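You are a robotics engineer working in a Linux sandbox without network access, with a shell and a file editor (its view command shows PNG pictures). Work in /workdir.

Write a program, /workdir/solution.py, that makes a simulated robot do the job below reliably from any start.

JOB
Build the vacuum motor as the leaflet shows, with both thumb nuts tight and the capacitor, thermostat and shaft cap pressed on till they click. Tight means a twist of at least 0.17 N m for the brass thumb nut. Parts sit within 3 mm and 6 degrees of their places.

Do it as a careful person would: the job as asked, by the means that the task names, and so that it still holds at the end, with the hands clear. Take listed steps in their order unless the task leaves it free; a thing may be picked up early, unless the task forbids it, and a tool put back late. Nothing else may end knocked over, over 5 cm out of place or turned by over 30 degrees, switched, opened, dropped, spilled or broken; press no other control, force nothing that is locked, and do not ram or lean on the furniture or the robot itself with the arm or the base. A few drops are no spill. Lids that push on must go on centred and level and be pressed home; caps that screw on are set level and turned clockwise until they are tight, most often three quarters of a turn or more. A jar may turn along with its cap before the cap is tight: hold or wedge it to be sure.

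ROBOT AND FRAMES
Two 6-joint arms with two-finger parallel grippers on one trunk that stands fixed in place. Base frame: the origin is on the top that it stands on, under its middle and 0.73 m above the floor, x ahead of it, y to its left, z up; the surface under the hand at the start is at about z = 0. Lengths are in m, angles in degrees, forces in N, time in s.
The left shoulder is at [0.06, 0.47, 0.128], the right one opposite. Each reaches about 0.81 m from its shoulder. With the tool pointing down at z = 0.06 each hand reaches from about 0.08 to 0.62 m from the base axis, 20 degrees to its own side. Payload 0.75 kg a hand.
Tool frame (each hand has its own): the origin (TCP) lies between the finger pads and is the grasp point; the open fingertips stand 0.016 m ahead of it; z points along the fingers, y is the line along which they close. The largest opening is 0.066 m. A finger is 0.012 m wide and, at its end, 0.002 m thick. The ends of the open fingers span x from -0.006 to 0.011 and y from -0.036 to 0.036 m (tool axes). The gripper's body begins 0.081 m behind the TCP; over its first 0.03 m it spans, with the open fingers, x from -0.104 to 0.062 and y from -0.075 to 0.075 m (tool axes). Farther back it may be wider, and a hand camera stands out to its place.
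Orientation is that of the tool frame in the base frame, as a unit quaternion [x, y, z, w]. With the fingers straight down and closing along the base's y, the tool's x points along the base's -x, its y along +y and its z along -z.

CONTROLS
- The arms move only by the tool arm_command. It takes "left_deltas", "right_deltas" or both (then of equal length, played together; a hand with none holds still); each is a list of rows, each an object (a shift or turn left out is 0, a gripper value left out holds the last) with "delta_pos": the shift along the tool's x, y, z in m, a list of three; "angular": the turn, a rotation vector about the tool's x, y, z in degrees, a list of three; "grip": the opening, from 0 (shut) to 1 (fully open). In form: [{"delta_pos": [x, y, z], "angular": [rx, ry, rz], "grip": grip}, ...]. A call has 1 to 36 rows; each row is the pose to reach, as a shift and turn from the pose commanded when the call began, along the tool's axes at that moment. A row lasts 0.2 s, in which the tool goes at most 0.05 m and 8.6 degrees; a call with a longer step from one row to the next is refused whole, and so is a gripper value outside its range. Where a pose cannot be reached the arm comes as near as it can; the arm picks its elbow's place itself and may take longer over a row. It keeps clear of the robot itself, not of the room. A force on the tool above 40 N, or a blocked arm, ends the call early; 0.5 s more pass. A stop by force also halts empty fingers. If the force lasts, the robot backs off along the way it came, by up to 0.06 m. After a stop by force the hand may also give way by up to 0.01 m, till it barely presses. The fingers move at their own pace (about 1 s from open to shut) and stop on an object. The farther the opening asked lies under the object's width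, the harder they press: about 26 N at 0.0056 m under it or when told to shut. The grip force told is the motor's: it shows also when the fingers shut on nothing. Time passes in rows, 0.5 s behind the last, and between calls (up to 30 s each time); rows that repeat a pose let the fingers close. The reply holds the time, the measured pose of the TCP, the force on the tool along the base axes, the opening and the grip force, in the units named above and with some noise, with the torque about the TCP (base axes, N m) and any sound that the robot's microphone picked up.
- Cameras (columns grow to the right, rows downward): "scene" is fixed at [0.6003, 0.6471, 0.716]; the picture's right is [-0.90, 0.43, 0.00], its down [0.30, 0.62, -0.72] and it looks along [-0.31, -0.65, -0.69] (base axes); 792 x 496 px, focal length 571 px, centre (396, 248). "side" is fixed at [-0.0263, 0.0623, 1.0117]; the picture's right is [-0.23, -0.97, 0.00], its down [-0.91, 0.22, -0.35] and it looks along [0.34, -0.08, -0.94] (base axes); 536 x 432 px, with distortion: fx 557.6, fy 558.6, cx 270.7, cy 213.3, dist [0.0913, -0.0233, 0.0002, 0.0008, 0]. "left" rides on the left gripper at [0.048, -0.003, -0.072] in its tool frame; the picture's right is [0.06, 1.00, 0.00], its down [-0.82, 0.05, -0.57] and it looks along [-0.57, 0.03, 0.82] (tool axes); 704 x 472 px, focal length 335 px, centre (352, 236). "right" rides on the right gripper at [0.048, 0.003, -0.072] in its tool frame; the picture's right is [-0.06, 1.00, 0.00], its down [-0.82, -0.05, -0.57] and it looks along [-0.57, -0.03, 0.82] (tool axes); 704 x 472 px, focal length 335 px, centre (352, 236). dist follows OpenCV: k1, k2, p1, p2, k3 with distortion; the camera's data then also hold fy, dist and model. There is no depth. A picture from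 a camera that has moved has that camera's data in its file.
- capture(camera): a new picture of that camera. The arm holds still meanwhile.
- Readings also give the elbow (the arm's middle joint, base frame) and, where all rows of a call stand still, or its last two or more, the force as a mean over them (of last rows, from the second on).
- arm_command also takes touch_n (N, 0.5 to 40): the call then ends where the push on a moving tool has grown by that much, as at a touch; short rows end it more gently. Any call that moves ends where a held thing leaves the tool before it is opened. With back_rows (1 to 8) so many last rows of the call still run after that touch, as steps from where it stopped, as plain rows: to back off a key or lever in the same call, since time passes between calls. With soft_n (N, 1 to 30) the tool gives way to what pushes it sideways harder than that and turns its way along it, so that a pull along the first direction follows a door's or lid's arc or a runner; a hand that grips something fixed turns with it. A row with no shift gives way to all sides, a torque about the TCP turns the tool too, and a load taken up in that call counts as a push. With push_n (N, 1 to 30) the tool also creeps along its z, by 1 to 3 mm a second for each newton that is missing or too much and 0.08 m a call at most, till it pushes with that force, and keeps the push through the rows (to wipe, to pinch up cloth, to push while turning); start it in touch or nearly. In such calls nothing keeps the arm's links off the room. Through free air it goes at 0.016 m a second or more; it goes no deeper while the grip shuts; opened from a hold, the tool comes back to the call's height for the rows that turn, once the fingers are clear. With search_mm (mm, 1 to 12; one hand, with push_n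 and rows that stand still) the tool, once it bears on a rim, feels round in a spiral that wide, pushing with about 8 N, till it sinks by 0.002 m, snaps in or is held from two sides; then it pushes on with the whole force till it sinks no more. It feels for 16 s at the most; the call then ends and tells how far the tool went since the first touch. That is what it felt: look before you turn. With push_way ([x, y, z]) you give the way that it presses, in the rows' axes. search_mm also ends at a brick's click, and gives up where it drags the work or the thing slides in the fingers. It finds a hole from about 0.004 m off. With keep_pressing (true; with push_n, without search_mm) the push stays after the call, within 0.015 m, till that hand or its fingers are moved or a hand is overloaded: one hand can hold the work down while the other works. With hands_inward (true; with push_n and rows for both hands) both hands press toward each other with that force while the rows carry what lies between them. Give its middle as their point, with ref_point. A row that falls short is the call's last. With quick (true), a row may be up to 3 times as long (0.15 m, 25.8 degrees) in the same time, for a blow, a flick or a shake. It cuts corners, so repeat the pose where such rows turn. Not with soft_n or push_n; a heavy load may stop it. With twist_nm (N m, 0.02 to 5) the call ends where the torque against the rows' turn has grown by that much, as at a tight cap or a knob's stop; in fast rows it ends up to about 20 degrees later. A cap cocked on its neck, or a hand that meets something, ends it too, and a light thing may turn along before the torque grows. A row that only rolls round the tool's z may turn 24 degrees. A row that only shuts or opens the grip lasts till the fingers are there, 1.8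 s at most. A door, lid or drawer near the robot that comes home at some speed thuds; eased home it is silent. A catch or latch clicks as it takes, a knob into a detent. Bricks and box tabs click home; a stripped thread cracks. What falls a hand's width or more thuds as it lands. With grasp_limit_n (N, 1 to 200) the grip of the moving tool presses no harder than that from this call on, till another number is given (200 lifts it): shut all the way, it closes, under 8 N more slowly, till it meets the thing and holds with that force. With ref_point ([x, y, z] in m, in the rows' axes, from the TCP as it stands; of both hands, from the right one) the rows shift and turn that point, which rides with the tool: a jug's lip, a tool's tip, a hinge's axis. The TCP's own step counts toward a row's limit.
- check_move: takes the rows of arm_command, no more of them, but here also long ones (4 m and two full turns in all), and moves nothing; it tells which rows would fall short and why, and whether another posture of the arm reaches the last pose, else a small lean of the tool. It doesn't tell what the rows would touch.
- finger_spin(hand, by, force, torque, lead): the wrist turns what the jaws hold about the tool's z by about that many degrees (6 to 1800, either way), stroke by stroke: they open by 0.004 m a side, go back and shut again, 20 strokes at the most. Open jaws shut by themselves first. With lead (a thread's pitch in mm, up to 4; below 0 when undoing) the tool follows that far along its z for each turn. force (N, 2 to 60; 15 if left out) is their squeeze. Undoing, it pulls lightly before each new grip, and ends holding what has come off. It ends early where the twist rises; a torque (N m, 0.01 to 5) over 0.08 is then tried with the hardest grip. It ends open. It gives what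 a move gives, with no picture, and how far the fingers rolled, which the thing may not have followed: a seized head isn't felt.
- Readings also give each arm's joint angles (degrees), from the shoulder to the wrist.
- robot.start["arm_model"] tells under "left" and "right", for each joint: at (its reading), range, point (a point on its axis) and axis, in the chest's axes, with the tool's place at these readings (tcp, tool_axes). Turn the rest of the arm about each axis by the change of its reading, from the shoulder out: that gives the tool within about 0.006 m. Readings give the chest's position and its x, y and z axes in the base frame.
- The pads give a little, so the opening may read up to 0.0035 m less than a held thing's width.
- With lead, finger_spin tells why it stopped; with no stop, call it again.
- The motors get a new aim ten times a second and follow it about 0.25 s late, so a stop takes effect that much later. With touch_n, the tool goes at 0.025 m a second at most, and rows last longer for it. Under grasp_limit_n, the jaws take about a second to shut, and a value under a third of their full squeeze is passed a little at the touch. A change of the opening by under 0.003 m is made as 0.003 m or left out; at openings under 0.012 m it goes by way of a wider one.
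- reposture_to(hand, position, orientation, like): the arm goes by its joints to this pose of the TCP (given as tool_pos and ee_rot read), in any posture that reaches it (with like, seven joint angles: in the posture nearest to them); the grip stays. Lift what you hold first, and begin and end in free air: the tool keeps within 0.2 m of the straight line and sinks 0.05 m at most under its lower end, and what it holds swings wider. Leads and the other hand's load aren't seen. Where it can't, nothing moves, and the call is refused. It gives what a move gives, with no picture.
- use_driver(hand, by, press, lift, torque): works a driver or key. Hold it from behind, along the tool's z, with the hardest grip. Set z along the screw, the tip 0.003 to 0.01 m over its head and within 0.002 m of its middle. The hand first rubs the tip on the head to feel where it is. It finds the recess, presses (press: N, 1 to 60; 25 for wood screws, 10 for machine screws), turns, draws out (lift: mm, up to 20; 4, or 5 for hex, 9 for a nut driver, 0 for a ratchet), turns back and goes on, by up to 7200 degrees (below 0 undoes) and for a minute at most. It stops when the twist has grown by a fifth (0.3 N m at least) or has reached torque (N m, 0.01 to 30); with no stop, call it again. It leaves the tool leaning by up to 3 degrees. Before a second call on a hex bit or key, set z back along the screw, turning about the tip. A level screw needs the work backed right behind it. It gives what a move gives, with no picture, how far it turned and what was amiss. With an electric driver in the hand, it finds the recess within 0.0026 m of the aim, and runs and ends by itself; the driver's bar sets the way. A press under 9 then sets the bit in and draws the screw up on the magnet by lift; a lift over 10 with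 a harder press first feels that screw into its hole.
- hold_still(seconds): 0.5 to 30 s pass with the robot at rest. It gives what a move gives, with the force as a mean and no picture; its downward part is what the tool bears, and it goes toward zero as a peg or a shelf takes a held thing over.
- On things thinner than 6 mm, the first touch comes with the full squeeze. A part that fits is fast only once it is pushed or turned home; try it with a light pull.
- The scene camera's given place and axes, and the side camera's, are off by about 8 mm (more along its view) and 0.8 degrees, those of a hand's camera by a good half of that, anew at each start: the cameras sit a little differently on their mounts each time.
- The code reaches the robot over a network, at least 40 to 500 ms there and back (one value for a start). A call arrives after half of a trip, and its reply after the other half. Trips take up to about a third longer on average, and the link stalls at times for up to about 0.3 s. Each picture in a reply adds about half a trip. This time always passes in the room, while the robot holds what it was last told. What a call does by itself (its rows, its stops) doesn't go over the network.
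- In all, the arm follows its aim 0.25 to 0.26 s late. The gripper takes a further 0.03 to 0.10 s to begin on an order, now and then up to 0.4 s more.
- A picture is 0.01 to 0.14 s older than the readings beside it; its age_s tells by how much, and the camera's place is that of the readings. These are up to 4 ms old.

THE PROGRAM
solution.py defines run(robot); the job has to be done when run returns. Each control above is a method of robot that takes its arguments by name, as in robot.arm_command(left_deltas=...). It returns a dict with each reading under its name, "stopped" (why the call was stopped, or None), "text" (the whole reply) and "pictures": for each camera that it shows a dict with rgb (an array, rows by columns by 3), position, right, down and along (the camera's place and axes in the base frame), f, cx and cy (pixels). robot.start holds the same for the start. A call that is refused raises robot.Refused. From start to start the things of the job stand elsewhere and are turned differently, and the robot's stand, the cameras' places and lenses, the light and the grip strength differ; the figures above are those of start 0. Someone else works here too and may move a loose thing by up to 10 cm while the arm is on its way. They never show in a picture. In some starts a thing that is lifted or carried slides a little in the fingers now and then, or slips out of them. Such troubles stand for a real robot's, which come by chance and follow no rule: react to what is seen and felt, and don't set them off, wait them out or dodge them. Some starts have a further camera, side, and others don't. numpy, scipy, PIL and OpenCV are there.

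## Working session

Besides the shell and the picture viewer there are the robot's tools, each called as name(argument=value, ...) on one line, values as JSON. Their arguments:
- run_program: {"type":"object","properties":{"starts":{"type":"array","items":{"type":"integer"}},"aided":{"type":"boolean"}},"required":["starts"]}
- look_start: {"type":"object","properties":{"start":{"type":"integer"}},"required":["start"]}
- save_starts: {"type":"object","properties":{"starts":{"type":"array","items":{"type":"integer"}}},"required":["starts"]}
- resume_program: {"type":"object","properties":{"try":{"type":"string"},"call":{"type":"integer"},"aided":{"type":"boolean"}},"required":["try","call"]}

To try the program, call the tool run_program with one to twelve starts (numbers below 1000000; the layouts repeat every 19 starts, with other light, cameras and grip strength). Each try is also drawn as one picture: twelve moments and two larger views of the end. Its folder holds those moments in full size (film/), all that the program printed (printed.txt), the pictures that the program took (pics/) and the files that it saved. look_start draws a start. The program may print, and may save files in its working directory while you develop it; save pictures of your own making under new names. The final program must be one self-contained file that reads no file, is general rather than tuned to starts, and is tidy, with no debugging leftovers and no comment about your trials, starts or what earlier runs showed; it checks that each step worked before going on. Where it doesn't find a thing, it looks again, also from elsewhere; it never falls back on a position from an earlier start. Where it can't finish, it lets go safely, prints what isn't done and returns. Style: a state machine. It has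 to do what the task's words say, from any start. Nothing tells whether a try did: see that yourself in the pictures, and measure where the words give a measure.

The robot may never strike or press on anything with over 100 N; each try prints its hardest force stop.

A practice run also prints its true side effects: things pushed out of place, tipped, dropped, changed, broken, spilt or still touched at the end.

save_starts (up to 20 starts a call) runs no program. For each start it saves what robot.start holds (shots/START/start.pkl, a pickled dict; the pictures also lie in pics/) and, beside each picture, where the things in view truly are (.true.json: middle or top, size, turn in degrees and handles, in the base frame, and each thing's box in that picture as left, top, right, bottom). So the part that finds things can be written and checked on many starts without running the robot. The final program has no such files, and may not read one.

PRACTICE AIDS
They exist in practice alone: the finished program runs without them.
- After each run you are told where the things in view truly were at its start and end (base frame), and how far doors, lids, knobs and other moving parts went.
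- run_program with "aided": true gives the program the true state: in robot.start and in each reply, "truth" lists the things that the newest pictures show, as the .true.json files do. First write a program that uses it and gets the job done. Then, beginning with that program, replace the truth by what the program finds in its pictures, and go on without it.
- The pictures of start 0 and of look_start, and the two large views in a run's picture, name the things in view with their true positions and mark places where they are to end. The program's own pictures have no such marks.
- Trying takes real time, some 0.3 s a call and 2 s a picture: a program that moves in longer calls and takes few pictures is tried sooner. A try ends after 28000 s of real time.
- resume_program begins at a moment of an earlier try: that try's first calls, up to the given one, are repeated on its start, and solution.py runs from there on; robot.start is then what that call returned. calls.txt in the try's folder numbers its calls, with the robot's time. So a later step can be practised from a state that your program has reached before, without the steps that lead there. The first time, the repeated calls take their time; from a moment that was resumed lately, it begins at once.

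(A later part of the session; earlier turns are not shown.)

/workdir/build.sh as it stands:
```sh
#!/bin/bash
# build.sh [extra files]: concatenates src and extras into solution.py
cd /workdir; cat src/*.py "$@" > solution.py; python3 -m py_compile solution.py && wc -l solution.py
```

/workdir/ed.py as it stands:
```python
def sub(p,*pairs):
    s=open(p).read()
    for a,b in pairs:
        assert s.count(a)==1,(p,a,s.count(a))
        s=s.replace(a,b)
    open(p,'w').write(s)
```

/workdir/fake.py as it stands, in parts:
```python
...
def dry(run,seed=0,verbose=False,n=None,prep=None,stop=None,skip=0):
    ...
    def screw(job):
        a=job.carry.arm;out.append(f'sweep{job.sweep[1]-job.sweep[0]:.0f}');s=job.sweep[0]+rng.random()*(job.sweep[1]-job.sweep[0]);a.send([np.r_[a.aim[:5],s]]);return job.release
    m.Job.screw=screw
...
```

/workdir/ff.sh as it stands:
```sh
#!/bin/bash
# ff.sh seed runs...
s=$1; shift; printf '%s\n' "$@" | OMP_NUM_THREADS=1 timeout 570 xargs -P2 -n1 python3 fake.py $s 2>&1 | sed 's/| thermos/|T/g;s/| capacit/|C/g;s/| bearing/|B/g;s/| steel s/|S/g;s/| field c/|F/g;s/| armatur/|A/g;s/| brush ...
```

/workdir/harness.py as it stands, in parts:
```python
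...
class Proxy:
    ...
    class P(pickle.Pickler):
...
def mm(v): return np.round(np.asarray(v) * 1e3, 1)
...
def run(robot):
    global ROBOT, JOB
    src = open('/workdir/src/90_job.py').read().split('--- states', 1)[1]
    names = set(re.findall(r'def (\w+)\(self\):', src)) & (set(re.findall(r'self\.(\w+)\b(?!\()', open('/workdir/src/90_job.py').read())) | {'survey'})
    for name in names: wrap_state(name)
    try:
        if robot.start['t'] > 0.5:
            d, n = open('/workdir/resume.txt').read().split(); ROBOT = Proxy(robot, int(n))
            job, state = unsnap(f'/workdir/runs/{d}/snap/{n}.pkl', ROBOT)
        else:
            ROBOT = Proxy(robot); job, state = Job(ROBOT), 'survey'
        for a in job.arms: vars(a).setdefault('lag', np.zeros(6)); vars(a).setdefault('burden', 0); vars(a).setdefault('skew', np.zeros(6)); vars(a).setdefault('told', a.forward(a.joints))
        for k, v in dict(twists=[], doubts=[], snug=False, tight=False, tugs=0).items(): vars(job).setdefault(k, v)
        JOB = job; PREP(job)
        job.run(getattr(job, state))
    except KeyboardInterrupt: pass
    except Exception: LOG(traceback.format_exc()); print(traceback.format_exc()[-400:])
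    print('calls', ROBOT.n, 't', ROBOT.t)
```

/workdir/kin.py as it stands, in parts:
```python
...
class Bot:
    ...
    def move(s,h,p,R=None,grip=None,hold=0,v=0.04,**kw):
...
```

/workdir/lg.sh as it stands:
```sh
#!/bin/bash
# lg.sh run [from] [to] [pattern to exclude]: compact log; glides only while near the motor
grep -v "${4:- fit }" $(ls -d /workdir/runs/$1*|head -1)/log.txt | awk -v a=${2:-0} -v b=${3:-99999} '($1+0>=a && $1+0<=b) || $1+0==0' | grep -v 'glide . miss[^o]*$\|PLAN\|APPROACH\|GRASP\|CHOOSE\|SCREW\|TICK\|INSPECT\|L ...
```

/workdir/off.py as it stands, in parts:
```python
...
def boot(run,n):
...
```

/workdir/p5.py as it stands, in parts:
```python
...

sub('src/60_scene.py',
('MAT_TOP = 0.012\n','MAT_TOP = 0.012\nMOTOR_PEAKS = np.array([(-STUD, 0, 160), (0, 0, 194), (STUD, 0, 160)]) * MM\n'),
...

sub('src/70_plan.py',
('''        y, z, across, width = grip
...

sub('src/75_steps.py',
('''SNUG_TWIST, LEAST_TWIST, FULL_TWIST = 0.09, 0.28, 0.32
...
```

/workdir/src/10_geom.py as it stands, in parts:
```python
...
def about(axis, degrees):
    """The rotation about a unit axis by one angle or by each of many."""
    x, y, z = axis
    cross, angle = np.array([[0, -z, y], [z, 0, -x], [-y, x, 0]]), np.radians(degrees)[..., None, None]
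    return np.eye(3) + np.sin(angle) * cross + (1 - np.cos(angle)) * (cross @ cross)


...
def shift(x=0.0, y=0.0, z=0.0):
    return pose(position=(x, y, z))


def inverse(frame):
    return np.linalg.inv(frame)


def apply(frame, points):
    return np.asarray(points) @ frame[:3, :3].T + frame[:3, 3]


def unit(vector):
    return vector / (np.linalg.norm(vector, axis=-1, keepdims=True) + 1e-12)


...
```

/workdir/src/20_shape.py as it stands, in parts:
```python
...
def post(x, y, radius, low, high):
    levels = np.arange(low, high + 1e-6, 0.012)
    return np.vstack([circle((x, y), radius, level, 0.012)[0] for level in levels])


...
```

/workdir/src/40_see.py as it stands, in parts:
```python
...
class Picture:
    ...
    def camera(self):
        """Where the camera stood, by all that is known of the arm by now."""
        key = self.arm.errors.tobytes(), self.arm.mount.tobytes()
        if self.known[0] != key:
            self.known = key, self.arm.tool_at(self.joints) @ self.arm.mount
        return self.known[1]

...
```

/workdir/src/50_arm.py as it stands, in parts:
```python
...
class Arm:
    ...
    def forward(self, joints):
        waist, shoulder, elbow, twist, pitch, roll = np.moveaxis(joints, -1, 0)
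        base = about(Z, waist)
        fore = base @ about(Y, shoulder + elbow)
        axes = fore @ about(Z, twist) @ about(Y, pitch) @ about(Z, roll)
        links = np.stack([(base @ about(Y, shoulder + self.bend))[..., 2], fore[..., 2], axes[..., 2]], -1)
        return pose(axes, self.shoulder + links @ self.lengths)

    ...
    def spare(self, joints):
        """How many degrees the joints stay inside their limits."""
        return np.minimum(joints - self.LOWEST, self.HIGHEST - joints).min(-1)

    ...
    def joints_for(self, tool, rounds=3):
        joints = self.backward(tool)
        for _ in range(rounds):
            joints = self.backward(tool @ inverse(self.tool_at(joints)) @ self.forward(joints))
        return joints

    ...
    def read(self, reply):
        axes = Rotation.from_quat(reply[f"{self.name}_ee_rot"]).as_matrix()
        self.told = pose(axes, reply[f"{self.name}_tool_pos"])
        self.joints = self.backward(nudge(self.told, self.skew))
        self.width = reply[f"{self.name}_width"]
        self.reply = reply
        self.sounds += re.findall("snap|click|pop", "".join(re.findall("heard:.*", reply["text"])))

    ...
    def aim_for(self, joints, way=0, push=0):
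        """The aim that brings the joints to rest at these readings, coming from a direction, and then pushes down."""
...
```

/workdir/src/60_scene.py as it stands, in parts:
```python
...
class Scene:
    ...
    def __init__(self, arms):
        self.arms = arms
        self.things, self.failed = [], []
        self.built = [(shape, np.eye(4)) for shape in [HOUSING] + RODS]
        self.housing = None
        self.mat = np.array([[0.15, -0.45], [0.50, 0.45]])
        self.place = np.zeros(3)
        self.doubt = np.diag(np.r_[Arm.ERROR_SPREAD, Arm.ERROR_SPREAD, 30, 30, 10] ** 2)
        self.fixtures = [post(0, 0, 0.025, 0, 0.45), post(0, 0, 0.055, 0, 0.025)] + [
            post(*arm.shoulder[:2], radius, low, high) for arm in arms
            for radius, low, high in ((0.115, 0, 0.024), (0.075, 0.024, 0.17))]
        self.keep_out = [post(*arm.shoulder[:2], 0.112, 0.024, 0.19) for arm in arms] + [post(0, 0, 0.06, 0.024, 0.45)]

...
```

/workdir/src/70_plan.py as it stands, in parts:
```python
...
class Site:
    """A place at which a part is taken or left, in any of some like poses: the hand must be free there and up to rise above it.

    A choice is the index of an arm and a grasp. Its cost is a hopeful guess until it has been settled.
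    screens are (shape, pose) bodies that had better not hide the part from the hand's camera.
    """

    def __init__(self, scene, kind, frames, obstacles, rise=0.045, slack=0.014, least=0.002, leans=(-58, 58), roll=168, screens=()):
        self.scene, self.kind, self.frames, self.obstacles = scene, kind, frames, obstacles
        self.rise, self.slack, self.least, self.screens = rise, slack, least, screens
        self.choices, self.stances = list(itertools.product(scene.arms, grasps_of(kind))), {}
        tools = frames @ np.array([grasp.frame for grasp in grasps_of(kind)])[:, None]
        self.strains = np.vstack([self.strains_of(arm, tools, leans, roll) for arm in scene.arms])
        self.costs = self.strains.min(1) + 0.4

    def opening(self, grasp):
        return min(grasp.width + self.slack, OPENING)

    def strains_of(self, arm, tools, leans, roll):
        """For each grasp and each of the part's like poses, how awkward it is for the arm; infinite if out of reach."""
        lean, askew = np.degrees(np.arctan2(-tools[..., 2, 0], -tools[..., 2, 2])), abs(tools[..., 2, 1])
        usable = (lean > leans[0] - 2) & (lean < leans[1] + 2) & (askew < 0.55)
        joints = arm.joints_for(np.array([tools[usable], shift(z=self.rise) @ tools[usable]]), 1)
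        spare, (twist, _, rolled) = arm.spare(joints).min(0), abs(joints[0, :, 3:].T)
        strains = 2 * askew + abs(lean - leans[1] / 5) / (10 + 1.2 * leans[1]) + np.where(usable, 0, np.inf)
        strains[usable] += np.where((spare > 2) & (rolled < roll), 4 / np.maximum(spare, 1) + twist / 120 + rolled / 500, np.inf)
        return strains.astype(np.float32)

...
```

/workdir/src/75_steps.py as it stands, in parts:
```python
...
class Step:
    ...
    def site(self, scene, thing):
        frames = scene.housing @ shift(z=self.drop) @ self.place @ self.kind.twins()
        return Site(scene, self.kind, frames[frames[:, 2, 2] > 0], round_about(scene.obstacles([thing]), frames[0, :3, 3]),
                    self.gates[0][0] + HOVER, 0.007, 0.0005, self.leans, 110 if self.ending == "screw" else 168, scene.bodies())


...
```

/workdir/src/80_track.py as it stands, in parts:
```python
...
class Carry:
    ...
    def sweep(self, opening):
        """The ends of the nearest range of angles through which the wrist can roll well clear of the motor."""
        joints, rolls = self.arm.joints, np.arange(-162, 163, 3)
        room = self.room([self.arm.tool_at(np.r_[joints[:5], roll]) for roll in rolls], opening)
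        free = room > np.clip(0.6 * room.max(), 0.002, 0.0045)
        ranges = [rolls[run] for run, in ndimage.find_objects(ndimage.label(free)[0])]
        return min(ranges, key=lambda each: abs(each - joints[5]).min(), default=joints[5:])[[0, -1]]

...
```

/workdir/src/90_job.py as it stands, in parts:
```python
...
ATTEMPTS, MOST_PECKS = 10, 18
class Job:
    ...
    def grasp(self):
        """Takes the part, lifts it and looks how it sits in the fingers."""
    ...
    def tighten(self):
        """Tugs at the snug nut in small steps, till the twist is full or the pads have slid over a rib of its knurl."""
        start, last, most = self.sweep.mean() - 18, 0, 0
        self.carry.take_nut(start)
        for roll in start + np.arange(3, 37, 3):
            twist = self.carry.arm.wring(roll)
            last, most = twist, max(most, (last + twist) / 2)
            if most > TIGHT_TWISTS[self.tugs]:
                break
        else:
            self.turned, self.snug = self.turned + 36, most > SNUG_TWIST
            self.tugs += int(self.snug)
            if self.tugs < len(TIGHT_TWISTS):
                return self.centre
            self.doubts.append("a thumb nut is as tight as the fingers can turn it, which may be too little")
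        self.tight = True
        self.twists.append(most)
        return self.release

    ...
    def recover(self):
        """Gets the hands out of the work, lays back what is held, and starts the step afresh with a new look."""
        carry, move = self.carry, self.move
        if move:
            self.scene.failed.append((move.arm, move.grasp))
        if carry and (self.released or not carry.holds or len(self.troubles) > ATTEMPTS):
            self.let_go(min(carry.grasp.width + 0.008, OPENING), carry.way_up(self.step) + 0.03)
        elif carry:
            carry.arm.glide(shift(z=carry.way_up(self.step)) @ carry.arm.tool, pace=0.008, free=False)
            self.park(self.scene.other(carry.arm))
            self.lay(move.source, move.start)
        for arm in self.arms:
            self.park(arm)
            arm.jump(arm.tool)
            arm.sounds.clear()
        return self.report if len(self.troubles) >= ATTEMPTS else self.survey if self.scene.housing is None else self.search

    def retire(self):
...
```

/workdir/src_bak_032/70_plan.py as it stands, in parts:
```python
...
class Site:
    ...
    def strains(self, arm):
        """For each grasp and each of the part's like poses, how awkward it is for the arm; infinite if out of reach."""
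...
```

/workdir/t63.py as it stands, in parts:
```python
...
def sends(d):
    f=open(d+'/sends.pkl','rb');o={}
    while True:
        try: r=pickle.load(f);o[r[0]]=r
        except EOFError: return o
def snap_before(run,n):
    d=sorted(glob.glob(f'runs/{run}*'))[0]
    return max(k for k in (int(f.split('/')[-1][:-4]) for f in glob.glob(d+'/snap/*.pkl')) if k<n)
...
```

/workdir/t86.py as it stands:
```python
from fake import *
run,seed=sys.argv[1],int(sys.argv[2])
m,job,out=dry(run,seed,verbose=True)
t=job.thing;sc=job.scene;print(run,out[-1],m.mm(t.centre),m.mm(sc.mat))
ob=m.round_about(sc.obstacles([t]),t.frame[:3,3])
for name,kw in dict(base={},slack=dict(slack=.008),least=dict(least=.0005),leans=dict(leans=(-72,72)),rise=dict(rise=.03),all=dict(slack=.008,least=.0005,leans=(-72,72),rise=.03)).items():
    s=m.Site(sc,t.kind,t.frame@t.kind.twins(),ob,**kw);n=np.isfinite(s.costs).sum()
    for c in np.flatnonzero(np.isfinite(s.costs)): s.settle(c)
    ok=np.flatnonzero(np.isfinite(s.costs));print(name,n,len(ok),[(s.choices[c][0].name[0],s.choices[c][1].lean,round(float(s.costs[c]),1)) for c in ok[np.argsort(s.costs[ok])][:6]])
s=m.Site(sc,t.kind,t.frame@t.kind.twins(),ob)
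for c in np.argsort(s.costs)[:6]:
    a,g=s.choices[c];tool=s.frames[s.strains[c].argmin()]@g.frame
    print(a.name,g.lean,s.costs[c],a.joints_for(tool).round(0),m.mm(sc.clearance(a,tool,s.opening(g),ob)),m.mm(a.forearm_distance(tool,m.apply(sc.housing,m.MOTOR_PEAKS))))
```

```bash
cd /workdir && W=170 ./lg.sh 046_start64 196 232 NOTHING | head -70; W=170 ./lg.sh 046_start64 335 365 " fit " | head -30
```

```text
0 0s SURVEY thermostat cpu2 15:44 66MB
196 349s fit l n1 0.78 shown 0.88 d [-0.1 0.6 0.]
196 349s fit l n1 0.78 shown 0.88 d [-0.1 0.6 0.]
196 349s CHECK held [0.8 -0. 2.] [-0.4 -0.1 0.] w24.5 
196 349s BRING bearing cpu106 15:56 190MB
200 369s INSERT bearing cpu110 15:56 190MB
202 369s fit l n1 0.89 shown 0.88 d [0. 0.1 -0.]
202 369s fit l n1 0.89 shown 0.88 d [0.1 0.1 0.]
202 369s CHECK held [0.8 -0. 2.] [-0.3 -0.4 0.] w24.4 
202 369s fit l n5 0.71 shown 0.40 d [0.5 1. -0.2]
202 369s fit r n5 0.77 shown 0.97 d [-0.1 0.3 0.5]
202 369s fit r n1 0.69 shown 1.00 d [-0.2 -0.5 2.6]
202 369s WATCH [-0.3 3.5 18.3] [0.3 0.2 -0.5] held [0.7 -0. 2.1] [-0.2 -0.4 0.]
203 371s off [-2.6 0.7 13.2] [0.5 0.5 -0.7] F[11.2, -13.9, 0.4] w24.4 
205 371s fit l n1 0.87 shown 0.88 d [0. -0. 0.1]
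205 371s fit l n1 0.87 shown 0.88 d [0. 0. 0.2]
205 371s CHECK held [0.7 -0. 2.] [-0.2 -0.5 0.] w24.4 
205 371s fit l n5 0.71 shown 0.33 d [-0. -0. -0.4]
205 371s fit r n5 0.78 shown 0.97 d [-0.1 0.3 0.5]
205 371s fit r n1 0.68 shown 1.00 d [0.1 -0.6 1.5]
205 371s WATCH [-2.5 1.2 12.7] [0.5 0.3 -0.7] held [0.7 -0. 2.] [-0.2 -0.4 0.]
206 374s off [-0.5 0.3 2.1] [-0.4 0.3 -0.7] F[3.1, -4.0, 3.1] w24.4 
207 375s off [-0.2 0.2 -1.8] [0. -0.4 -0.8] F[4.9, -4.8, 8.9] w24.4 
208 376s shove off [-0.2 0.2 -1.8] [0.2 -0.6 -0.5] F[8.3, -7.0, 12.5] w24.4 
209 377s off [-1.3 1.3 11.1] [0.1 -0. -0.8] F[5.9, -7.6, -4.4] w24.4 
210 378s off [-0.7 1.6 6.5] [0.4 -0. -0.8] F[7.0, -7.5, 1.1] w24.4 
211 380s off [0.3 0.1 -1.8] [-0.2 -0. -0.9] F[-5.4, 6.3, 8.1] w24.4 
212 381s shove off [0.3 0.2 -1.7] [-0.2 -0.2 -0.9] F[-7.9, 10.7, 9.3] w24.4 
213 382s off [-1.3 1.1 13.2] [0.1 0.2 -1.] F[11.8, -15.0, -1.3] w24.4 
214 384s off [-0.6 -0. 5.3] [0.1 0.2 -1.] F[11.4, -13.9, -0.1] w24.4 
215 386s off [-0.1 0.2 -1.7] [0.1 0.2 -1.] F[5.1, -5.4, 9.5] w24.4 
216 386s shove off [-0.2 0.2 -1.8] [0.2 0.1 -0.8] F[6.8, -6.5, 14.7] w24.4 
217 388s off [-0.6 0.4 10.5] [-0.2 0.1 -0.9] F[0.2, -1.5, -5.8] w24.4 
219 388s fit l n1 0.87 shown 0.88 d [0. 0. 0.]
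219 388s fit l n1 0.87 shown 0.88 d [0. 0. 0.3]
219 388s CHECK held [0.7 0. 2.1] [-0.1 -0.1 0.] w24.4 
219 388s fit l n5 0.73 shown 0.32 d [0.2 -0.2 -0.1]
219 388s fit r n5 0.76 shown 0.97 d [-0.1 0.3 0.2]
219 388s fit r n1 0.66 shown 1.00 d [-0.1 -0.9 3.3]
219 388s WATCH [-0.5 0.4 10.5] [-0.1 0.4 -1.2] held [0.7 0. 2.1] [-0.1 0. 0.]
220 390s off [0.3 1.3 3.1] [0.1 -0.2 -1.2] F[-0.6, 0.9, 2.3] w24.4 
221 392s off [-0.4 1.1 0.4] [0.2 0.3 -1.4] F[-0.4, 1.3, 5.5] w24.4 
222 393s off [-1.2 1.5 11.7] [-0.1 0.3 -1.3] F[1.5, -1.6, -6.5] w24.4 
223 394s off [-2.2 0.7 7.1] [0.2 0.4 -1.4] F[2.8, -3.0, 2.8] w24.4 
224 396s off [-2.5 0.4 0.9] [0.1 0.3 -1.2] F[0.7, 1.5, 8.2] w24.4 
225 397s off [-1.1 -0.7 10.2] [-0.1 0.3 -1.1] F[1.9, -2.5, -6.0] w24.4 
226 398s off [2.2 1. 6.1] [0.2 0.1 -1.5] F[3.0, -3.5, 3.2] w24.4 
227 400s off [0.1 -0.3 -1.4] [0.2 0.1 -1.6] F[4.3, -5.7, 8.9] w24.4 
228 401s shove off [0. -0.3 -1.4] [0.4 -0.2 -1.4] F[8.0, -9.0, 14.3] w24.4 
229 402s off [0.5 -0.5 9.7] [-0. 0.1 -1.6] F[1.7, -1.5, -6.8] w24.4 
231 402s fit l n1 0.86 shown 0.88 d [0. 0. 0.]
231 402s fit l n1 0.86 shown 0.88 d [-0. 0. 0.1]
231 402s CHECK held [0.7 0. 2.1] [0. 0.1 -0.] w24.4 
231 402s fit l n5 0.74 shown 0.32 d [0.2 -0.1 0.]
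231 402s fit r n5 0.77 shown 0.97 d [-0.1 0.2 0.5]
231 402s fit r n1 0.67 shown 1.00 d [-0.1 -0.6 2.5]
231 402s WATCH [0.4 -0.4 9.6] [-0. 0.2 -1.7] held [0.6 0. 2.1] [-0. 0.2 -0.]
232 405s off [-2.2 2.7 3.7] [-0. 0.2 -1.7] F[-11.0, 12.6, -0.2] w24.4 
0 0s SURVEY thermostat cpu2 15:44 66MB
338 576s gripped miss [-0.1 -1.8 2.1] w24.2
340 578s CHECK held [-1.5 -0. -1.5] [-0.1 0.1 -0.] w24.2 
340 578s BRING bearing cpu163 16:02 205MB
344 598s INSERT bearing cpu167 16:02 205MB
346 598s CHECK held [-1.4 -0. -1.5] [-0.1 -0.2 -0.] w24.2 
346 598s WATCH [0.6 0.8 16.] [-0.3 -0. -0.5] held [-1.6 -0. -1.4] [-0.1 -0.1 -0.]
347 600s off [-2. -0.3 12.4] [0. 0.2 -0.6] F[8.0, -9.7, 1.4] w24.2 
349 600s CHECK held [-1.6 -0. -1.5] [-0.1 -0.2 0.] w24.2 
349 600s WATCH [-2. 0.2 13.3] [0. 0.3 -0.6] held [-1.6 -0. -1.4] [-0.1 -0.1 0.]
350 603s off [0.9 1.2 1.6] [-0.4 0.1 -0.8] F[2.1, -2.0, 2.7] w24.2 
351 604s off [-1.3 1.5 0.7] [0.5 0.3 -0.8] F[4.8, -4.9, 2.4] w24.2 
352 606s off [-0.4 1.4 10.9] [0.3 0. -0.6] F[2.0, -2.5, -5.0] w24.2 
353 607s off [-0.6 0.8 3.6] [-0. 0.2 -0.5] F[0.1, -0.1, 3.5] w24.2 
354 608s off [0.1 0.6 -0.9] [0.2 -0.2 -0.8] F[1.7, -1.0, 9.6] w24.2 
355 609s shove off [0.2 0.5 -1.2] [0.4 -0.3 -0.8] F[2.4, -0.9, 11.6] w24.2 
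356 611s off [-1. 1.8 9.8] [-0.1 0. -0.8] F[1.5, -1.7, -6.0] w24.2 
357 612s off [-1.5 -0.1 5.3] [-0.1 0.2 -1.] F[13.6, -17.9, -0.1] w24.2 
358 614s off [0.6 0.1 -4.2] [0. -0.2 -0.9] F[1.2, -1.1, 3.4] w24.2 
359 615s off [0.4 0.2 -4.5] [0.1 0.1 -0.7] F[12.7, -14.9, -0.4] w24.2 
363 618s SHOWS l True 0.89 shown 1.00 [0.1 0.3 0.5] [-0.1 0.7 -0.]
364 618s SHOWS r True 0.84 shown 1.00 [0. -0.1 0.3] [-0.3 0.3 0.]
364 618s move left lean 30 16.0 cost 2.2 goal
```

```bash
cd /workdir && grep -l "robot's body" runs/04[2-6]*/log.txt | while read f; do grep "robot's body" $f | sed "s#^#$(basename $(dirname $f)) #" | cut -c1-215; done; cat > t88.py <<'E'
from t63 import *
np.set_printoptions(precision=0,suppress=True,linewidth=200)
def near(m,a,q,label):
    t=a.forward(q);P=np.vstack([m.apply(t,p.cloud) for p in m.BODY]);r=np.linalg.norm(P[:,:2]-a.shoulder[:2],axis=1)
    elbow=a.shoulder+a.lengths[0]*(m.about(m.Z,q[0])@m.about(m.Y,q[1]+a.bend))[:,2]
    u=m.unit(elbow-a.shoulder);s=np.clip((P-a.shoulder)@u,0,a.lengths[0]);d=np.linalg.norm(P-a.shoulder-s[:,None]*u,axis=1)
    k=r.argmin();print(label,q,'tool',m.mm(t[:3,3]),'axis r',m.mm(r[k]),'z',m.mm(P[k,2]),'local',m.mm(m.apply(m.inverse(t),P[k])),'upper',m.mm(d.min()))
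    return r.min()
for run,n in (('046_start70',271),):
    m,job,d=boot(run,snap_before(run,n+0));S=sends(d);a=job.move.arm;mv=job.move
    near(m,a,S[269][4][-1],'over');tool=mv.start@mv.grasp.frame
    for h in (.035,.025,0): near(m,a,a.aim_for(a.joints_for(m.shift(z=h)@tool)),f'h{h}')
rows=[]
for d in sorted(glob.glob('runs/04[56]*')):
    for n,s in sends(d).items():
        a=job.arms[s[1]=='right'];q=s[4][-1]
        if q[2]>128 and abs(q[5])>95:
            t=a.forward(q);P=np.vstack([m.apply(t,p.points) for p in m.BODY]);r=np.linalg.norm(P[:,:2]-a.shoulder[:2],axis=1);rows.append((r.min(),d[5:],n,q,a))
seen=set()
for r,d,n,q,a in sorted(rows,key=lambda x:x[0])[:70]:
    if (d,n//15) not in seen: seen.add((d,n//15));near(m,a,q,f'{d} {n}')
E
python3 t88.py
```

```text
042_start20 152 302s   ! arm_command None ["left hand out of reach, approached as far as the arm can: row 14 (row 14: the arm would meet the robot's body; short by 0.008 m and 0.0 degrees)"]
042_start20 192 383s   ! arm_command None ["left hand out of reach, approached as far as the arm can: row 14 (row 14: the arm would meet the robot's body; short by 0.009 m and 0.0 degrees)"]
042_start20 232 466s   ! arm_command None ["left hand out of reach, approached as far as the arm can: row 13 (row 13: the arm would meet the robot's body; short by 0.01 m and 0.0 degrees)"]
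042_start20 270 547s   ! arm_command None ["left hand out of reach, approached as far as the arm can: row 14 (row 14: the arm would meet the robot's body; short by 0.009 m and 0.0 degrees)"]
042_start20 316 639s   ! arm_command None ["left hand out of reach, approached as far as the arm can: row 13 (row 13: the arm would meet the robot's body; short by 0.013 m and 0.0 degrees)"]
042_start32 200 450s   ! arm_command None ["left hand out of reach, approached as far as the arm can: row 11 (row 11: the arm would meet the robot's body; short by 0.003 m and 0.0 degrees)"]
045_start51 206 406s   ! arm_command None ["left hand out of reach, approached as far as the arm can: row 2 (row 2: the arm would meet the robot's body; short by 0.008 m and 0.0 degrees)"]
045_start58 127 293s   ! arm_command None ["left hand out of reach, approached as far as the arm can: row 10 (row 10: the arm would meet the robot's body; short by 0.003 m and 0.0 degrees)"]
046_start70 271 486s   ! arm_command None ["left hand out of reach, approached as far as the arm can: row 2 (row 2: the arm would meet the robot's body; short by 0.011 m and 0.0 degrees)"]
over [-33.9 -11.9 139.5 -14.2  79.7 150.6] tool [154.5 348.5  77.9] axis r 119.0 z 215.7 local [ -98.  -27. -101.] upper 119.9
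h0.035 [-33.8 -10.4 140.  -14.1  77.9 151.2] tool [156.  348.4  70. ] axis r 119.9 z 207.8 local [ -98.  -27. -101.] upper 118.9
h0.025 [-33.8  -8.8 140.9 -14.3  75.5 152. ] tool [155.8 348.3  60.1] axis r 119.7 z 197.9 local [ -98.  -27. -101.] upper 116.9
h0 [-33.8  -4.5 142.8 -14.9  69.5 154. ] tool [155.3 348.1  35.4] axis r 119.3 z 173.2 local [ -98.  -27. -101.] upper 112.3
045_start57 238 [ 19.4 -24.1 132.2 -27.   89.1 122.7] tool [245.3 439.1 162.8] axis r 114.3 z 235.2 local [-17. -77. -73.] upper 134.7
045_start54 69 [ -71.4  -21.6  128.9   26.3   97.1 -127.8] tool [192.7 350.9 177.2] axis r 115.5 z 250.9 local [-17.  77. -73.] upper 135.4
046_start70 269 [-33.9 -11.9 139.5 -14.2  79.7 150.6] tool [154.5 348.5  77.9] axis r 119.0 z 215.7 local [ -98.  -27. -101.] upper 119.9
045_start51 204 [-33.  -12.4 139.9 -15.   79.4 148.1] tool [153.9 348.2  78.4] axis r 120.4 z 155.2 local [-17. -77. -73.] upper 121.0
045_start51 290 [ -38.6   -5.9  143.    24.5   69.8 -154.1] tool [229.1 434.2  46. ] axis r 121.7 z 112.7 local [-17.  77. -73.] upper 122.6
046_start66 66 [ -40.1  -16.4  143.3    7.5   58.8 -142. ] tool [222.4 362.5  55.2] axis r 121.8 z 199.8 local [-114.   27. -130.] upper 127.1
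046_start63 159 [-37.   -2.3 143.8 -35.4  68.8 143.7] tool [123.4 287.3  44.4] axis r 122.0 z 113.1 local [-17. -77. -73.] upper 122.9
045_start53 416 [-73.8   8.7 140.  -24.   76.6 123.3] tool [ 21.2 320.8  27.6] axis r 122.6 z 98.3 local [ 26. -77. -73.] upper 117.7
046_start63 166 [-37.1 -20.9 129.2 -32.7  95.5 126.6] tool [124.8 286.1 182.4] axis r 122.8 z 249.6 local [-17. -77. -73.] upper 140.7
046_start69 273 [ -7.1   2.2 141.3 -30.   73.6 150.2] tool [196.6 356.2  40.4] axis r 123.4 z 108.8 local [-17. -77. -73.] upper 124.5
046_start70 360 [ -37.9   -4.1  143.2   24.4   68.1 -154.7] tool [229.8 434.5  37.9] axis r 123.4 z 105.2 local [-17.  77. -73.] upper 124.1
046_start70 359 [ -38.3   -5.4  142.5   24.1   70.  -153.9] tool [230.  433.3  45.7] axis r 124.0 z 112.9 local [-17.  77. -73.] upper 124.9
045_start53 275 [ -61.5   -6.8  141.1   22.2   72.2 -147.5] tool [199.2 364.4  54.8] axis r 124.5 z 127.1 local [-17.  77. -73.] upper 124.2
046_start69 269 [ -6.1  -5.6 137.9 -28.2  83.4 146.4] tool [200.1 360.7  85.8] axis r 125.6 z 153.3 local [-17. -77. -73.] upper 122.6
045_start57 1543 [  23.3  -19.7  141.1    5.7   64.9 -136.5] tool [ 227.  -378.8   76.5] axis r 126.3 z 221.5 local [-114.   27. -130.] upper 135.6
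045_start55 66 [-16.3   1.9 142.7 -33.3  68.2 155.5] tool [184.5 327.5  31. ] axis r 126.4 z 93.3 local [-17. -77. -73.] upper 131.1
045_start57 1547 [  23.3  -13.1  145.4    5.9   54.2 -137.5] tool [ 227.3 -379.9   33.8] axis r 126.7 z 178.9 local [-114.   27. -130.] upper 128.1
```

```bash
cd /workdir && python3 - <<'E'
from ed import sub
sub('src/60_scene.py',("post(*arm.shoulder[:2], 0.112, 0.024, 0.19)","post(*arm.shoulder[:2], 0.116, 0.024, 0.21)"))
sub('src/70_plan.py',
('''    screens are (shape, pose) bodies that had better not hide the part from the hand's camera.
    """

    def __init__(self, scene, kind, frames, obstacles, rise=0.045, slack=0.014, least=0.002, leans=(-58, 58), roll=168, screens=()):''',
'''    screens are (shape, pose) bodies that had better not hide the part from the hand's camera.
    Where the part is to be turned, the arm has to stay well inside its limits.
    """

    def __init__(self, scene, kind, frames, obstacles, rise=0.045, slack=0.014, least=0.002, leans=(-58, 58), turning=False, screens=()):'''),
('self.strains_of(arm, tools, leans, roll) for','self.strains_of(arm, tools, leans, turning) for'),
('def strains_of(self, arm, tools, leans, roll):','def strains_of(self, arm, tools, leans, turning):'),
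('''        spare, (twist, _, rolled) = arm.spare(joints).min(0), abs(joints[0, :, 3:].T)
''','''        spare, (elbow, twist, _, rolled) = arm.spare(joints).min(0), abs(joints[0, :, 2:].T)
'''),
('''        strains[usable] += np.where((spare > 2) & (rolled < roll), 4 / np.maximum(spare, 1) + twist / 120 + rolled / 500, np.inf)
''','''        strains[usable] += np.where(spare > 2, 4 / np.maximum(spare, 1) + twist / 120 + rolled / 500, np.inf)
        if turning:
            strains[usable] += np.where(rolled < 110, np.maximum(48 - elbow, 0) / 5, np.inf)
'''))
sub('src/75_steps.py',('110 if self.ending == "screw" else 168','self.ending == "screw"'))
sub('src/90_job.py',
('''        start, last, most = self.sweep.mean() - 18, 0, 0
''','''        start, last, most = self.sweep.mean() - 18, 0, 0
'''))
sub('fake.py',("out.append(f'sweep{job.sweep[1]-job.sweep[0]:.0f}')","out.append(f'sweep{job.sweep[1]-job.sweep[0]:.0f}e{a.joints[2]:.0f}')"))
E
cat > t89.py <<'E'
from t63 import *
for d in sorted(glob.glob('runs/04[56]*')):
    S=sends(d);L=open(d+'/log.txt').read().split('\n');o=[];prev=None
    for i,l in enumerate(L):
        if ' MAKE_ROOM ' in l: o.append([int(l.split()[0]),None,0,[]])
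        if ' stroke ' in l and o:
            n=int(l.split()[0]);w=l.split();o[-1][3].append(int(w[3][2:]));o[-1][2]=n
            if n in S: o[-1][1]=(S[n][1][0],round(S[n][5][2]))
    print(d[5:],[(x[1],x[2]-x[0],int(np.median(x[3]))) for x in o if x[3]])
E
python3 t89.py
```

```text
045_start49 [(('l', 75), 136, 99), (('r', 46), 137, 99)]
045_start50 [(('r', 37), 278, 42), (('r', 57), 144, 102)]
045_start51 [(('l', 73), 145, 99), (('r', 46), 142, 97)]
045_start52 [(('l', 64), 141, 105), (('r', 36), 167, 96)]
045_start53 [(('r', 34), 159, 102), (('l', 43), 147, 105)]
045_start54 [(('l', 34), 226, 60), (('l', 53), 152, 99)]
045_start55 [(('l', 53), 137, 99), (('r', 56), 130, 102)]
045_start56 [(('l', 77), 145, 102), (('l', 56), 202, 60)]
045_start57 [(('r', 33), 452, 37), (('r', 57), 124, 105)]
045_start58 [(('r', 34), 226, 54), (('r', 67), 117, 103)]
045_start59 []
045_start60 [(('l', 79), 133, 99), (('l', 58), 177, 61)]
046_start61 [(('r', 53), 188, 57), (('r', 75), 142, 102)]
046_start62 [(('l', 76), 145, 102), (('r', 43), 148, 102)]
046_start63 [(('l', 88), 134, 102), (('l', 68), 191, 60)]
046_start64 [(('l', 73), 131, 102), (('l', 44), 181, 69)]
046_start65 [(('l', 49), 141, 99), (('r', 55), 138, 102)]
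046_start66 [(('l', 80), 135, 105), (('l', 59), 177, 66)]
046_start67 [(('l', 76), 125, 102), (('r', 35), 155, 103)]
046_start68 [(('l', 76), 142, 96), (('r', 46), 151, 99)]
046_start69 [(('r', 34), 420, 42), (('r', 58), 153, 102)]
046_start70 [(('l', 73), 134, 103), (('r', 48), 175, 96)]
046_start71 [(('l', 64), 136, 99), (('r', 35), 222, 105)]
046_start72 [(('r', 35), 142, 102), (('l', 46), 133, 102)]
```

```bash
cd /workdir && ./ff.sh 1 046_start69 046_start71 046_start72 046_start67 045_start53 045_start54 045_start58 046_start70 046_start63 | sed 's/ \^[0-9/x-]*//g'
```

```text
046_start69 1 cpu36 sim965 |T l50 l10* |C l-40 l10* |B l40* |S l30* |S l40* |F l10* |A l-50* |P l20* |b l10* |b r-5* |n r10* RRT3:0s |n r10* |E r10* |N r10* RRT3:0s sweep42e34 |N r5* sweep99e59 |B r30* |f r20* |c r10*
046_start71 1 cpu49 sim1214 |T l45 r10* |C l50 l10* |B r40* |S l30* |S l30* |F l5* |A l100 l45* |P l10* |b r30* |b r10 l0* |n l30* |n r10* |E r20* |N l10* sweep93e65 |N r10* sweep99e35 |B r20* |f STUDY [plan! no grasp was found] |f STUDY [plan! no grasp was found] |f STUDY [plan! no grasp was found] |f STUDY [plan! no grasp was found] |f STUDY [plan! no grasp was found]
046_start72 1 cpu38 sim1094 |T l-90 l-30* |C l45 l10* |B r40* |S l20* |S l30* |F l10* |A l100 l45* |P l30* |b r20* |b r10* |n r10* |n r20* |E r5 l40* |N r10* sweep99e34 |N r140 r40 l5* sweep99e46 |B r20* |f r20* |c r20*
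046_start67 1 cpu63 sim1062 |T l60 l10* |C l45 l10* RRT3:0s |B l40* <bring 27s> |S l30* |S l45* |F l5* |A l100 l50* |P l10* |b r20* |b r10 l0* |n l20* |n r10* |E r20* |N r10 l5* sweep99e75 |N r10* sweep96e34 |B r20* |f r20* |c r30*
045_start53 1 cpu39 sim1088 |T l-90 l-30* |C l-110 l-30* |B r40* |S l20* |S l30* |F l10* |A l100 l45* |P l30* |b r20* |b r10* |n r10* |n r20* |E r5 l40* |N r10* sweep99e34 |N r140 r40 l5* sweep99e46 |B r20* |f r20* |c r20*
045_start54 1 cpu44 sim1135 |T l140 l60 l10* |C l-120 l-50 l10* |B r40* |S l30* |S l30* |F l5* |A l40* |P l10* |b r10 l10* |b r20* |n l10* |n r20* |E r50* |N r10 l10* RRT3:0s sweep63e34 |N r10 l5* sweep99e53 |B l-30* |f r30* |c r30*
045_start58 1 cpu57 sim1037 |T l-90 l-30* |C l-40(7) RRT4:3s l10* |B r-30* |S l-40* |S l20* |F l5* |A l-50* |P l10* |b r0* |b l-70(6) r-45(7) r0* |n r30* |n r10* |E r10* |N r10* sweep51e35 |N r5* sweep99e66 |B r10* |f r10* |c r5*
046_start70 1 cpu46 sim1142 |T l90 l-45 l10* |C l-40 l10* |B l40* |S r-40* |S l30* |F l5* |A l-80 l40* |P l10* |b r10* |b r-20* |n r20* RRT3:0s |n r50* |E r20* |N r10 l10* sweep96e74 |N r-140 r50 r5* sweep96e48 |B l10* RRT3:0s |f r20* |c r20*
046_start63 1 cpu35 sim903 |T l-30* |C l-50 l45 l10* |B l40* RRT3:0s |S l30* |S l30* |F l5* |A l100 r40* |P l10* |b l10* |b r10 l0* |n l5* |n [choose! the part was not found] |n [choose! the part was not found] |n [choose! the part was not found] |n [choose! the part was not found] |n [choose! the part was not found]
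```

```bash
cd /workdir && python3 - <<'E'
from ed import sub
sub('src/70_plan.py',
('''        spare, (elbow, twist, _, rolled) = arm.spare(joints).min(0), abs(joints[0, :, 2:].T)
''','''        spare, (twist, _, rolled) = arm.spare(joints).min(0), abs(joints[0, :, 3:].T)
'''),
('''            strains[usable] += np.where(rolled < 110, np.maximum(48 - elbow, 0) / 5, np.inf)
''','''            stretch = np.linalg.norm((self.frames[0, :3, 3] - arm.shoulder)[:2])
            strains[usable] += np.where(rolled < 110, 150 * max(stretch - 0.52, 0), np.inf)
'''),
('Where the part is to be turned, the arm has to stay well inside its limits.','Where the part is to be turned, the wrist needs room to roll and the arm should not be at full stretch.'))
E
./ff.sh 1 046_start69 046_start72 046_start67 045_start54 045_start58 045_start57 045_start52 | sed 's/ \^[0-9/x-]*//g;s/|T.*|E//'; python3 t86.py 046_start71 1; grep -n "CHOOSE fan" -A8 runs/046_start71/log.txt | cut -c1-170;  grep -n "CHOOSE fan" -A8 runs/045_start52/log.txt | cut -c1-170
```

```text
046_start69 1 cpu35 sim1001  r10* |N r10 l5* sweep93e47 |N r5* sweep99e58 |B r30* |f r20* |c r10*
046_start72 1 cpu39 sim1094  r5 l40* |N r10* sweep99e34 |N r140 r40 l5* sweep99e46 |B r20* |f r20* |c r20*
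045_start54 1 cpu51 sim1135  r50* |N r10 l10* sweep63e34 |N r10 l5* sweep99e53 |B l-30* |f r30* |c r30*
046_start67 1 cpu71 sim1062  r20* |N r10 l5* sweep99e75 |N r10* sweep96e34 |B r20* |f r20* |c r30*
045_start57 1 cpu48 sim1115  r10* |N r10 l5* sweep99e49 |N r5* sweep96e57 |B r10* |f r10* |c r10*
045_start58 1 cpu65 sim1078  r10* |N r10 l5* sweep99e61 |N r5* sweep99e67 |B r10* |f r10* |c r5*
045_start52 1 cpu48 sim1031  r20* |N l10* sweep105e65 |N r10* sweep99e35 |B r20* |f r20* |c r20*
046_start71 [plan! no grasp was found] [ 317.9 -358.2   15.4] [[ 214.7 -346.7]
 [ 517.   412.8]]
base 0 0 []
slack 0 0 []
least 0 0 []
leans 0 0 []
rise 0 0 []
all 0 0 []
left -70 inf [-87.  90.  11. 105.  86. -75.] [-48.1 -91.3] 235.2
left -70 inf [-87.  90.  11. 105.  86. -75.] [-48.5 -91.6] 236.4
left -70 inf [-87.  90.  11. 105.  87. -75.] [-48.9 -92. ] 237.5
left -60 inf [-86.  93.  11. 115.  84. -78.] [ -59.2 -130.4] 239.0
left -60 inf [-86.  93.  11. 115.  84. -78.] [ -59.9 -131.1] 240.1
left -60 inf [-86.  93.  11. 115.  84. -78.] [ -60.5 -131.8] 241.3
1160:1052 2078s CHOOSE fan cpu294 16:30 193MB
1161-1052 2078s PLAN fan cpu294 16:30 193MB
1162-1052 2078s   move right lean 20 19.2 cost 1.8 goal
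1163-1052 2078s APPROACH fan cpu294 16:30 193MB
1164-1058 2092s     seen fan q1.37 lead 0.83 n0 at [ 318.5 -361.9   18.1] moved [ 0.5  1.  -2.1] 1deg tilt 17 
1165-1058 2092s GRASP fan cpu295 16:30 193MB
1166-1059 2096s    glide r miss [-0.6  0.3  0.9] [-0.2 -0.   0.1] F[1.4, 1.2, 4.3] M[-0.07, 0.25, -0.03] w33.4  
1167-1060 2098s    glide r miss [ 0.6 -0.8  0.5] [-0.1 -0.1 -0.1] F[0.9, 0.3, 3.8] M[-0.04, 0.27, -0.04] w33.4  
1168-1061 2100s    glide r miss [-0.6  0.7  0.6] [-0.  -0.2 -0. ] F[2.7, -0.1, 5.0] M[-0.07, 0.29, -0.04] w33.4  
1147:1043 1723s CHOOSE fan cpu311 14:38 186MB
1148-1043 1723s PLAN fan cpu311 14:38 186MB
1149-1043 1723s   move right lean 20 19.2 cost 1.8 goal
1150-1043 1723s APPROACH fan cpu311 14:38 186MB
1151-1049 1736s     seen fan q1.48 lead 1.00 n0 at [ 317.8 -362.1   18.1] moved [ 0.5 -1.  -2. ] 2deg tilt 18 
1152-1049 1736s GRASP fan cpu313 14:38 186MB
1153-1050 1739s    glide r miss [ 0.6 -0.8 -1.6] [-0.2 -0.  -0. ] F[-0.1, -0.7, 3.8] M[0.05, 0.12, -0.01] w33.6  
1154-1051 1740s    glide r miss [0.5 1.  0.7] [-0.2 -0.1  0.2] F[2.2, 0.3, 4.9] M[-0.15, 0.22, 0.07] w33.6  
1155-1052 1741s    glide r miss [ 0.9  0.6 -0.4] [ 0.2  0.  -0. ] F[1.9, 0.9, 3.8] M[-0.11, 0.27, 0.09] w33.6  
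```

```bash
cd /workdir && grep -h "  ! " runs/04[4-6]*/log.txt | sed 's/^[0-9]* [0-9]*s *! //;s/[0-9.]\+/N/g' | cut -c1-200 | sort | uniq -c | sort -rn | head -30; python3 - <<'E'
from ed import sub
sub('src/90_job.py',
('''        return self.report if len(self.troubles) >= ATTEMPTS else self.survey if self.scene.housing is None else self.search
''','''        if len(self.troubles) >= ATTEMPTS or not self.todo:
            return self.report
        return self.survey if self.scene.housing is None else self.search
'''))
E
./build.sh; awk 'length>130' solution.py | wc -l;  awk 'length>140' solution.py | wc -l; awk 'length>120' solution.py | wc -l; python3 -m pyflakes solution.py 2>&1 | head -3; python3 - <<'E'
import ast,re,collections
src=open('/workdir/solution.py').read();t=ast.parse(src)
words=collections.Counter(re.findall(r'\w+',src))
for n in ast.walk(t):
    if isinstance(n,(ast.FunctionDef,ast.ClassDef)) and words[n.name]<2: print('unused',n.name)
    if isinstance(n,ast.Name) and isinstance(n.ctx,ast.Store) and words[n.id]<2: print('unused var',n.id)
    if isinstance(n,ast.Attribute) and isinstance(n.ctx,ast.Store) and not any(isinstance(k,ast.Attribute) and k.attr==n.attr and isinstance(k.ctx,ast.Load) for k in ast.walk(t)): print('unread attr',n.attr)
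    if isinstance(n,ast.alias) and words[(n.asname or n.name).split('.')[-1]]<2: print('unused import',n.name)
    if isinstance(n,ast.FunctionDef):
        names=collections.Counter(k.id for k in ast.walk(n) if isinstance(k,ast.Name) and isinstance(k.ctx,ast.Load))
        for a in n.args.args:
            if a.arg!='self' and not names[a.arg]: print('unused arg',n.name,a.arg)
        for k in ast.walk(n):
            if isinstance(k,ast.Name) and isinstance(k.ctx,ast.Store) and not names[k.id] and k.id!='_': print('unused local',n.name,k.id)
E
```

```text
    104 arm_command None ['heard: snap']
      9 arm_command stopped in row N (left hand): the force on the tool passed its limit at N N (the readings are from after the stop); the commanded pose is now the measured one ['stopped in row N (left hand
      4 arm_command stopped in row N (left hand): the held thing left the tool; the commanded pose is now the measured one ['stopped in row N (left hand): the held thing left the tool; the commanded pose is n
      3 arm_command stopped in row N (right hand): the held thing left the tool; the commanded pose is now the measured one ['stopped in row N (right hand): the held thing left the tool; the commanded pose is
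      3 arm_command stopped in row N (left hand): the held thing left the tool; the commanded pose is now the measured one ['heard: thud', 'stopped in row N (left hand): the held thing left the tool; the comm
      3 arm_command None ["left hand out of reach, approached as far as the arm can: row N (row N: the arm would meet the robot's body; short by N m and N degrees)"]
      1 reposture_to None ['the right forearm leant on something, up to N N']
      1 arm_command stopped in row N (right hand): the held thing left the tool; the commanded pose is now the measured one ['heard: thud', 'stopped in row N (right hand): the held thing left the tool; the co
      1 arm_command stopped in row N (right hand): the force on the tool passed its limit at N N (the readings are from after the stop); the commanded pose is now the measured one ['stopped in row N (right ha
      1 arm_command stopped in row N (right hand): the arm was blocked; the commanded pose is now the measured one ['the right forearm leant on something, up to N N', 'stopped in row N (right hand): the arm w
      1 arm_command None ['heard: thud, thud']
2457 solution.py
33
9
85
python3.13: No module named pyflakes
unused wrap
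unused arg visible_edges picture
unused import linear_sum_assignment
unused arg outline eye
unread attr count
unread attr __dict__
unread attr __dict__
```

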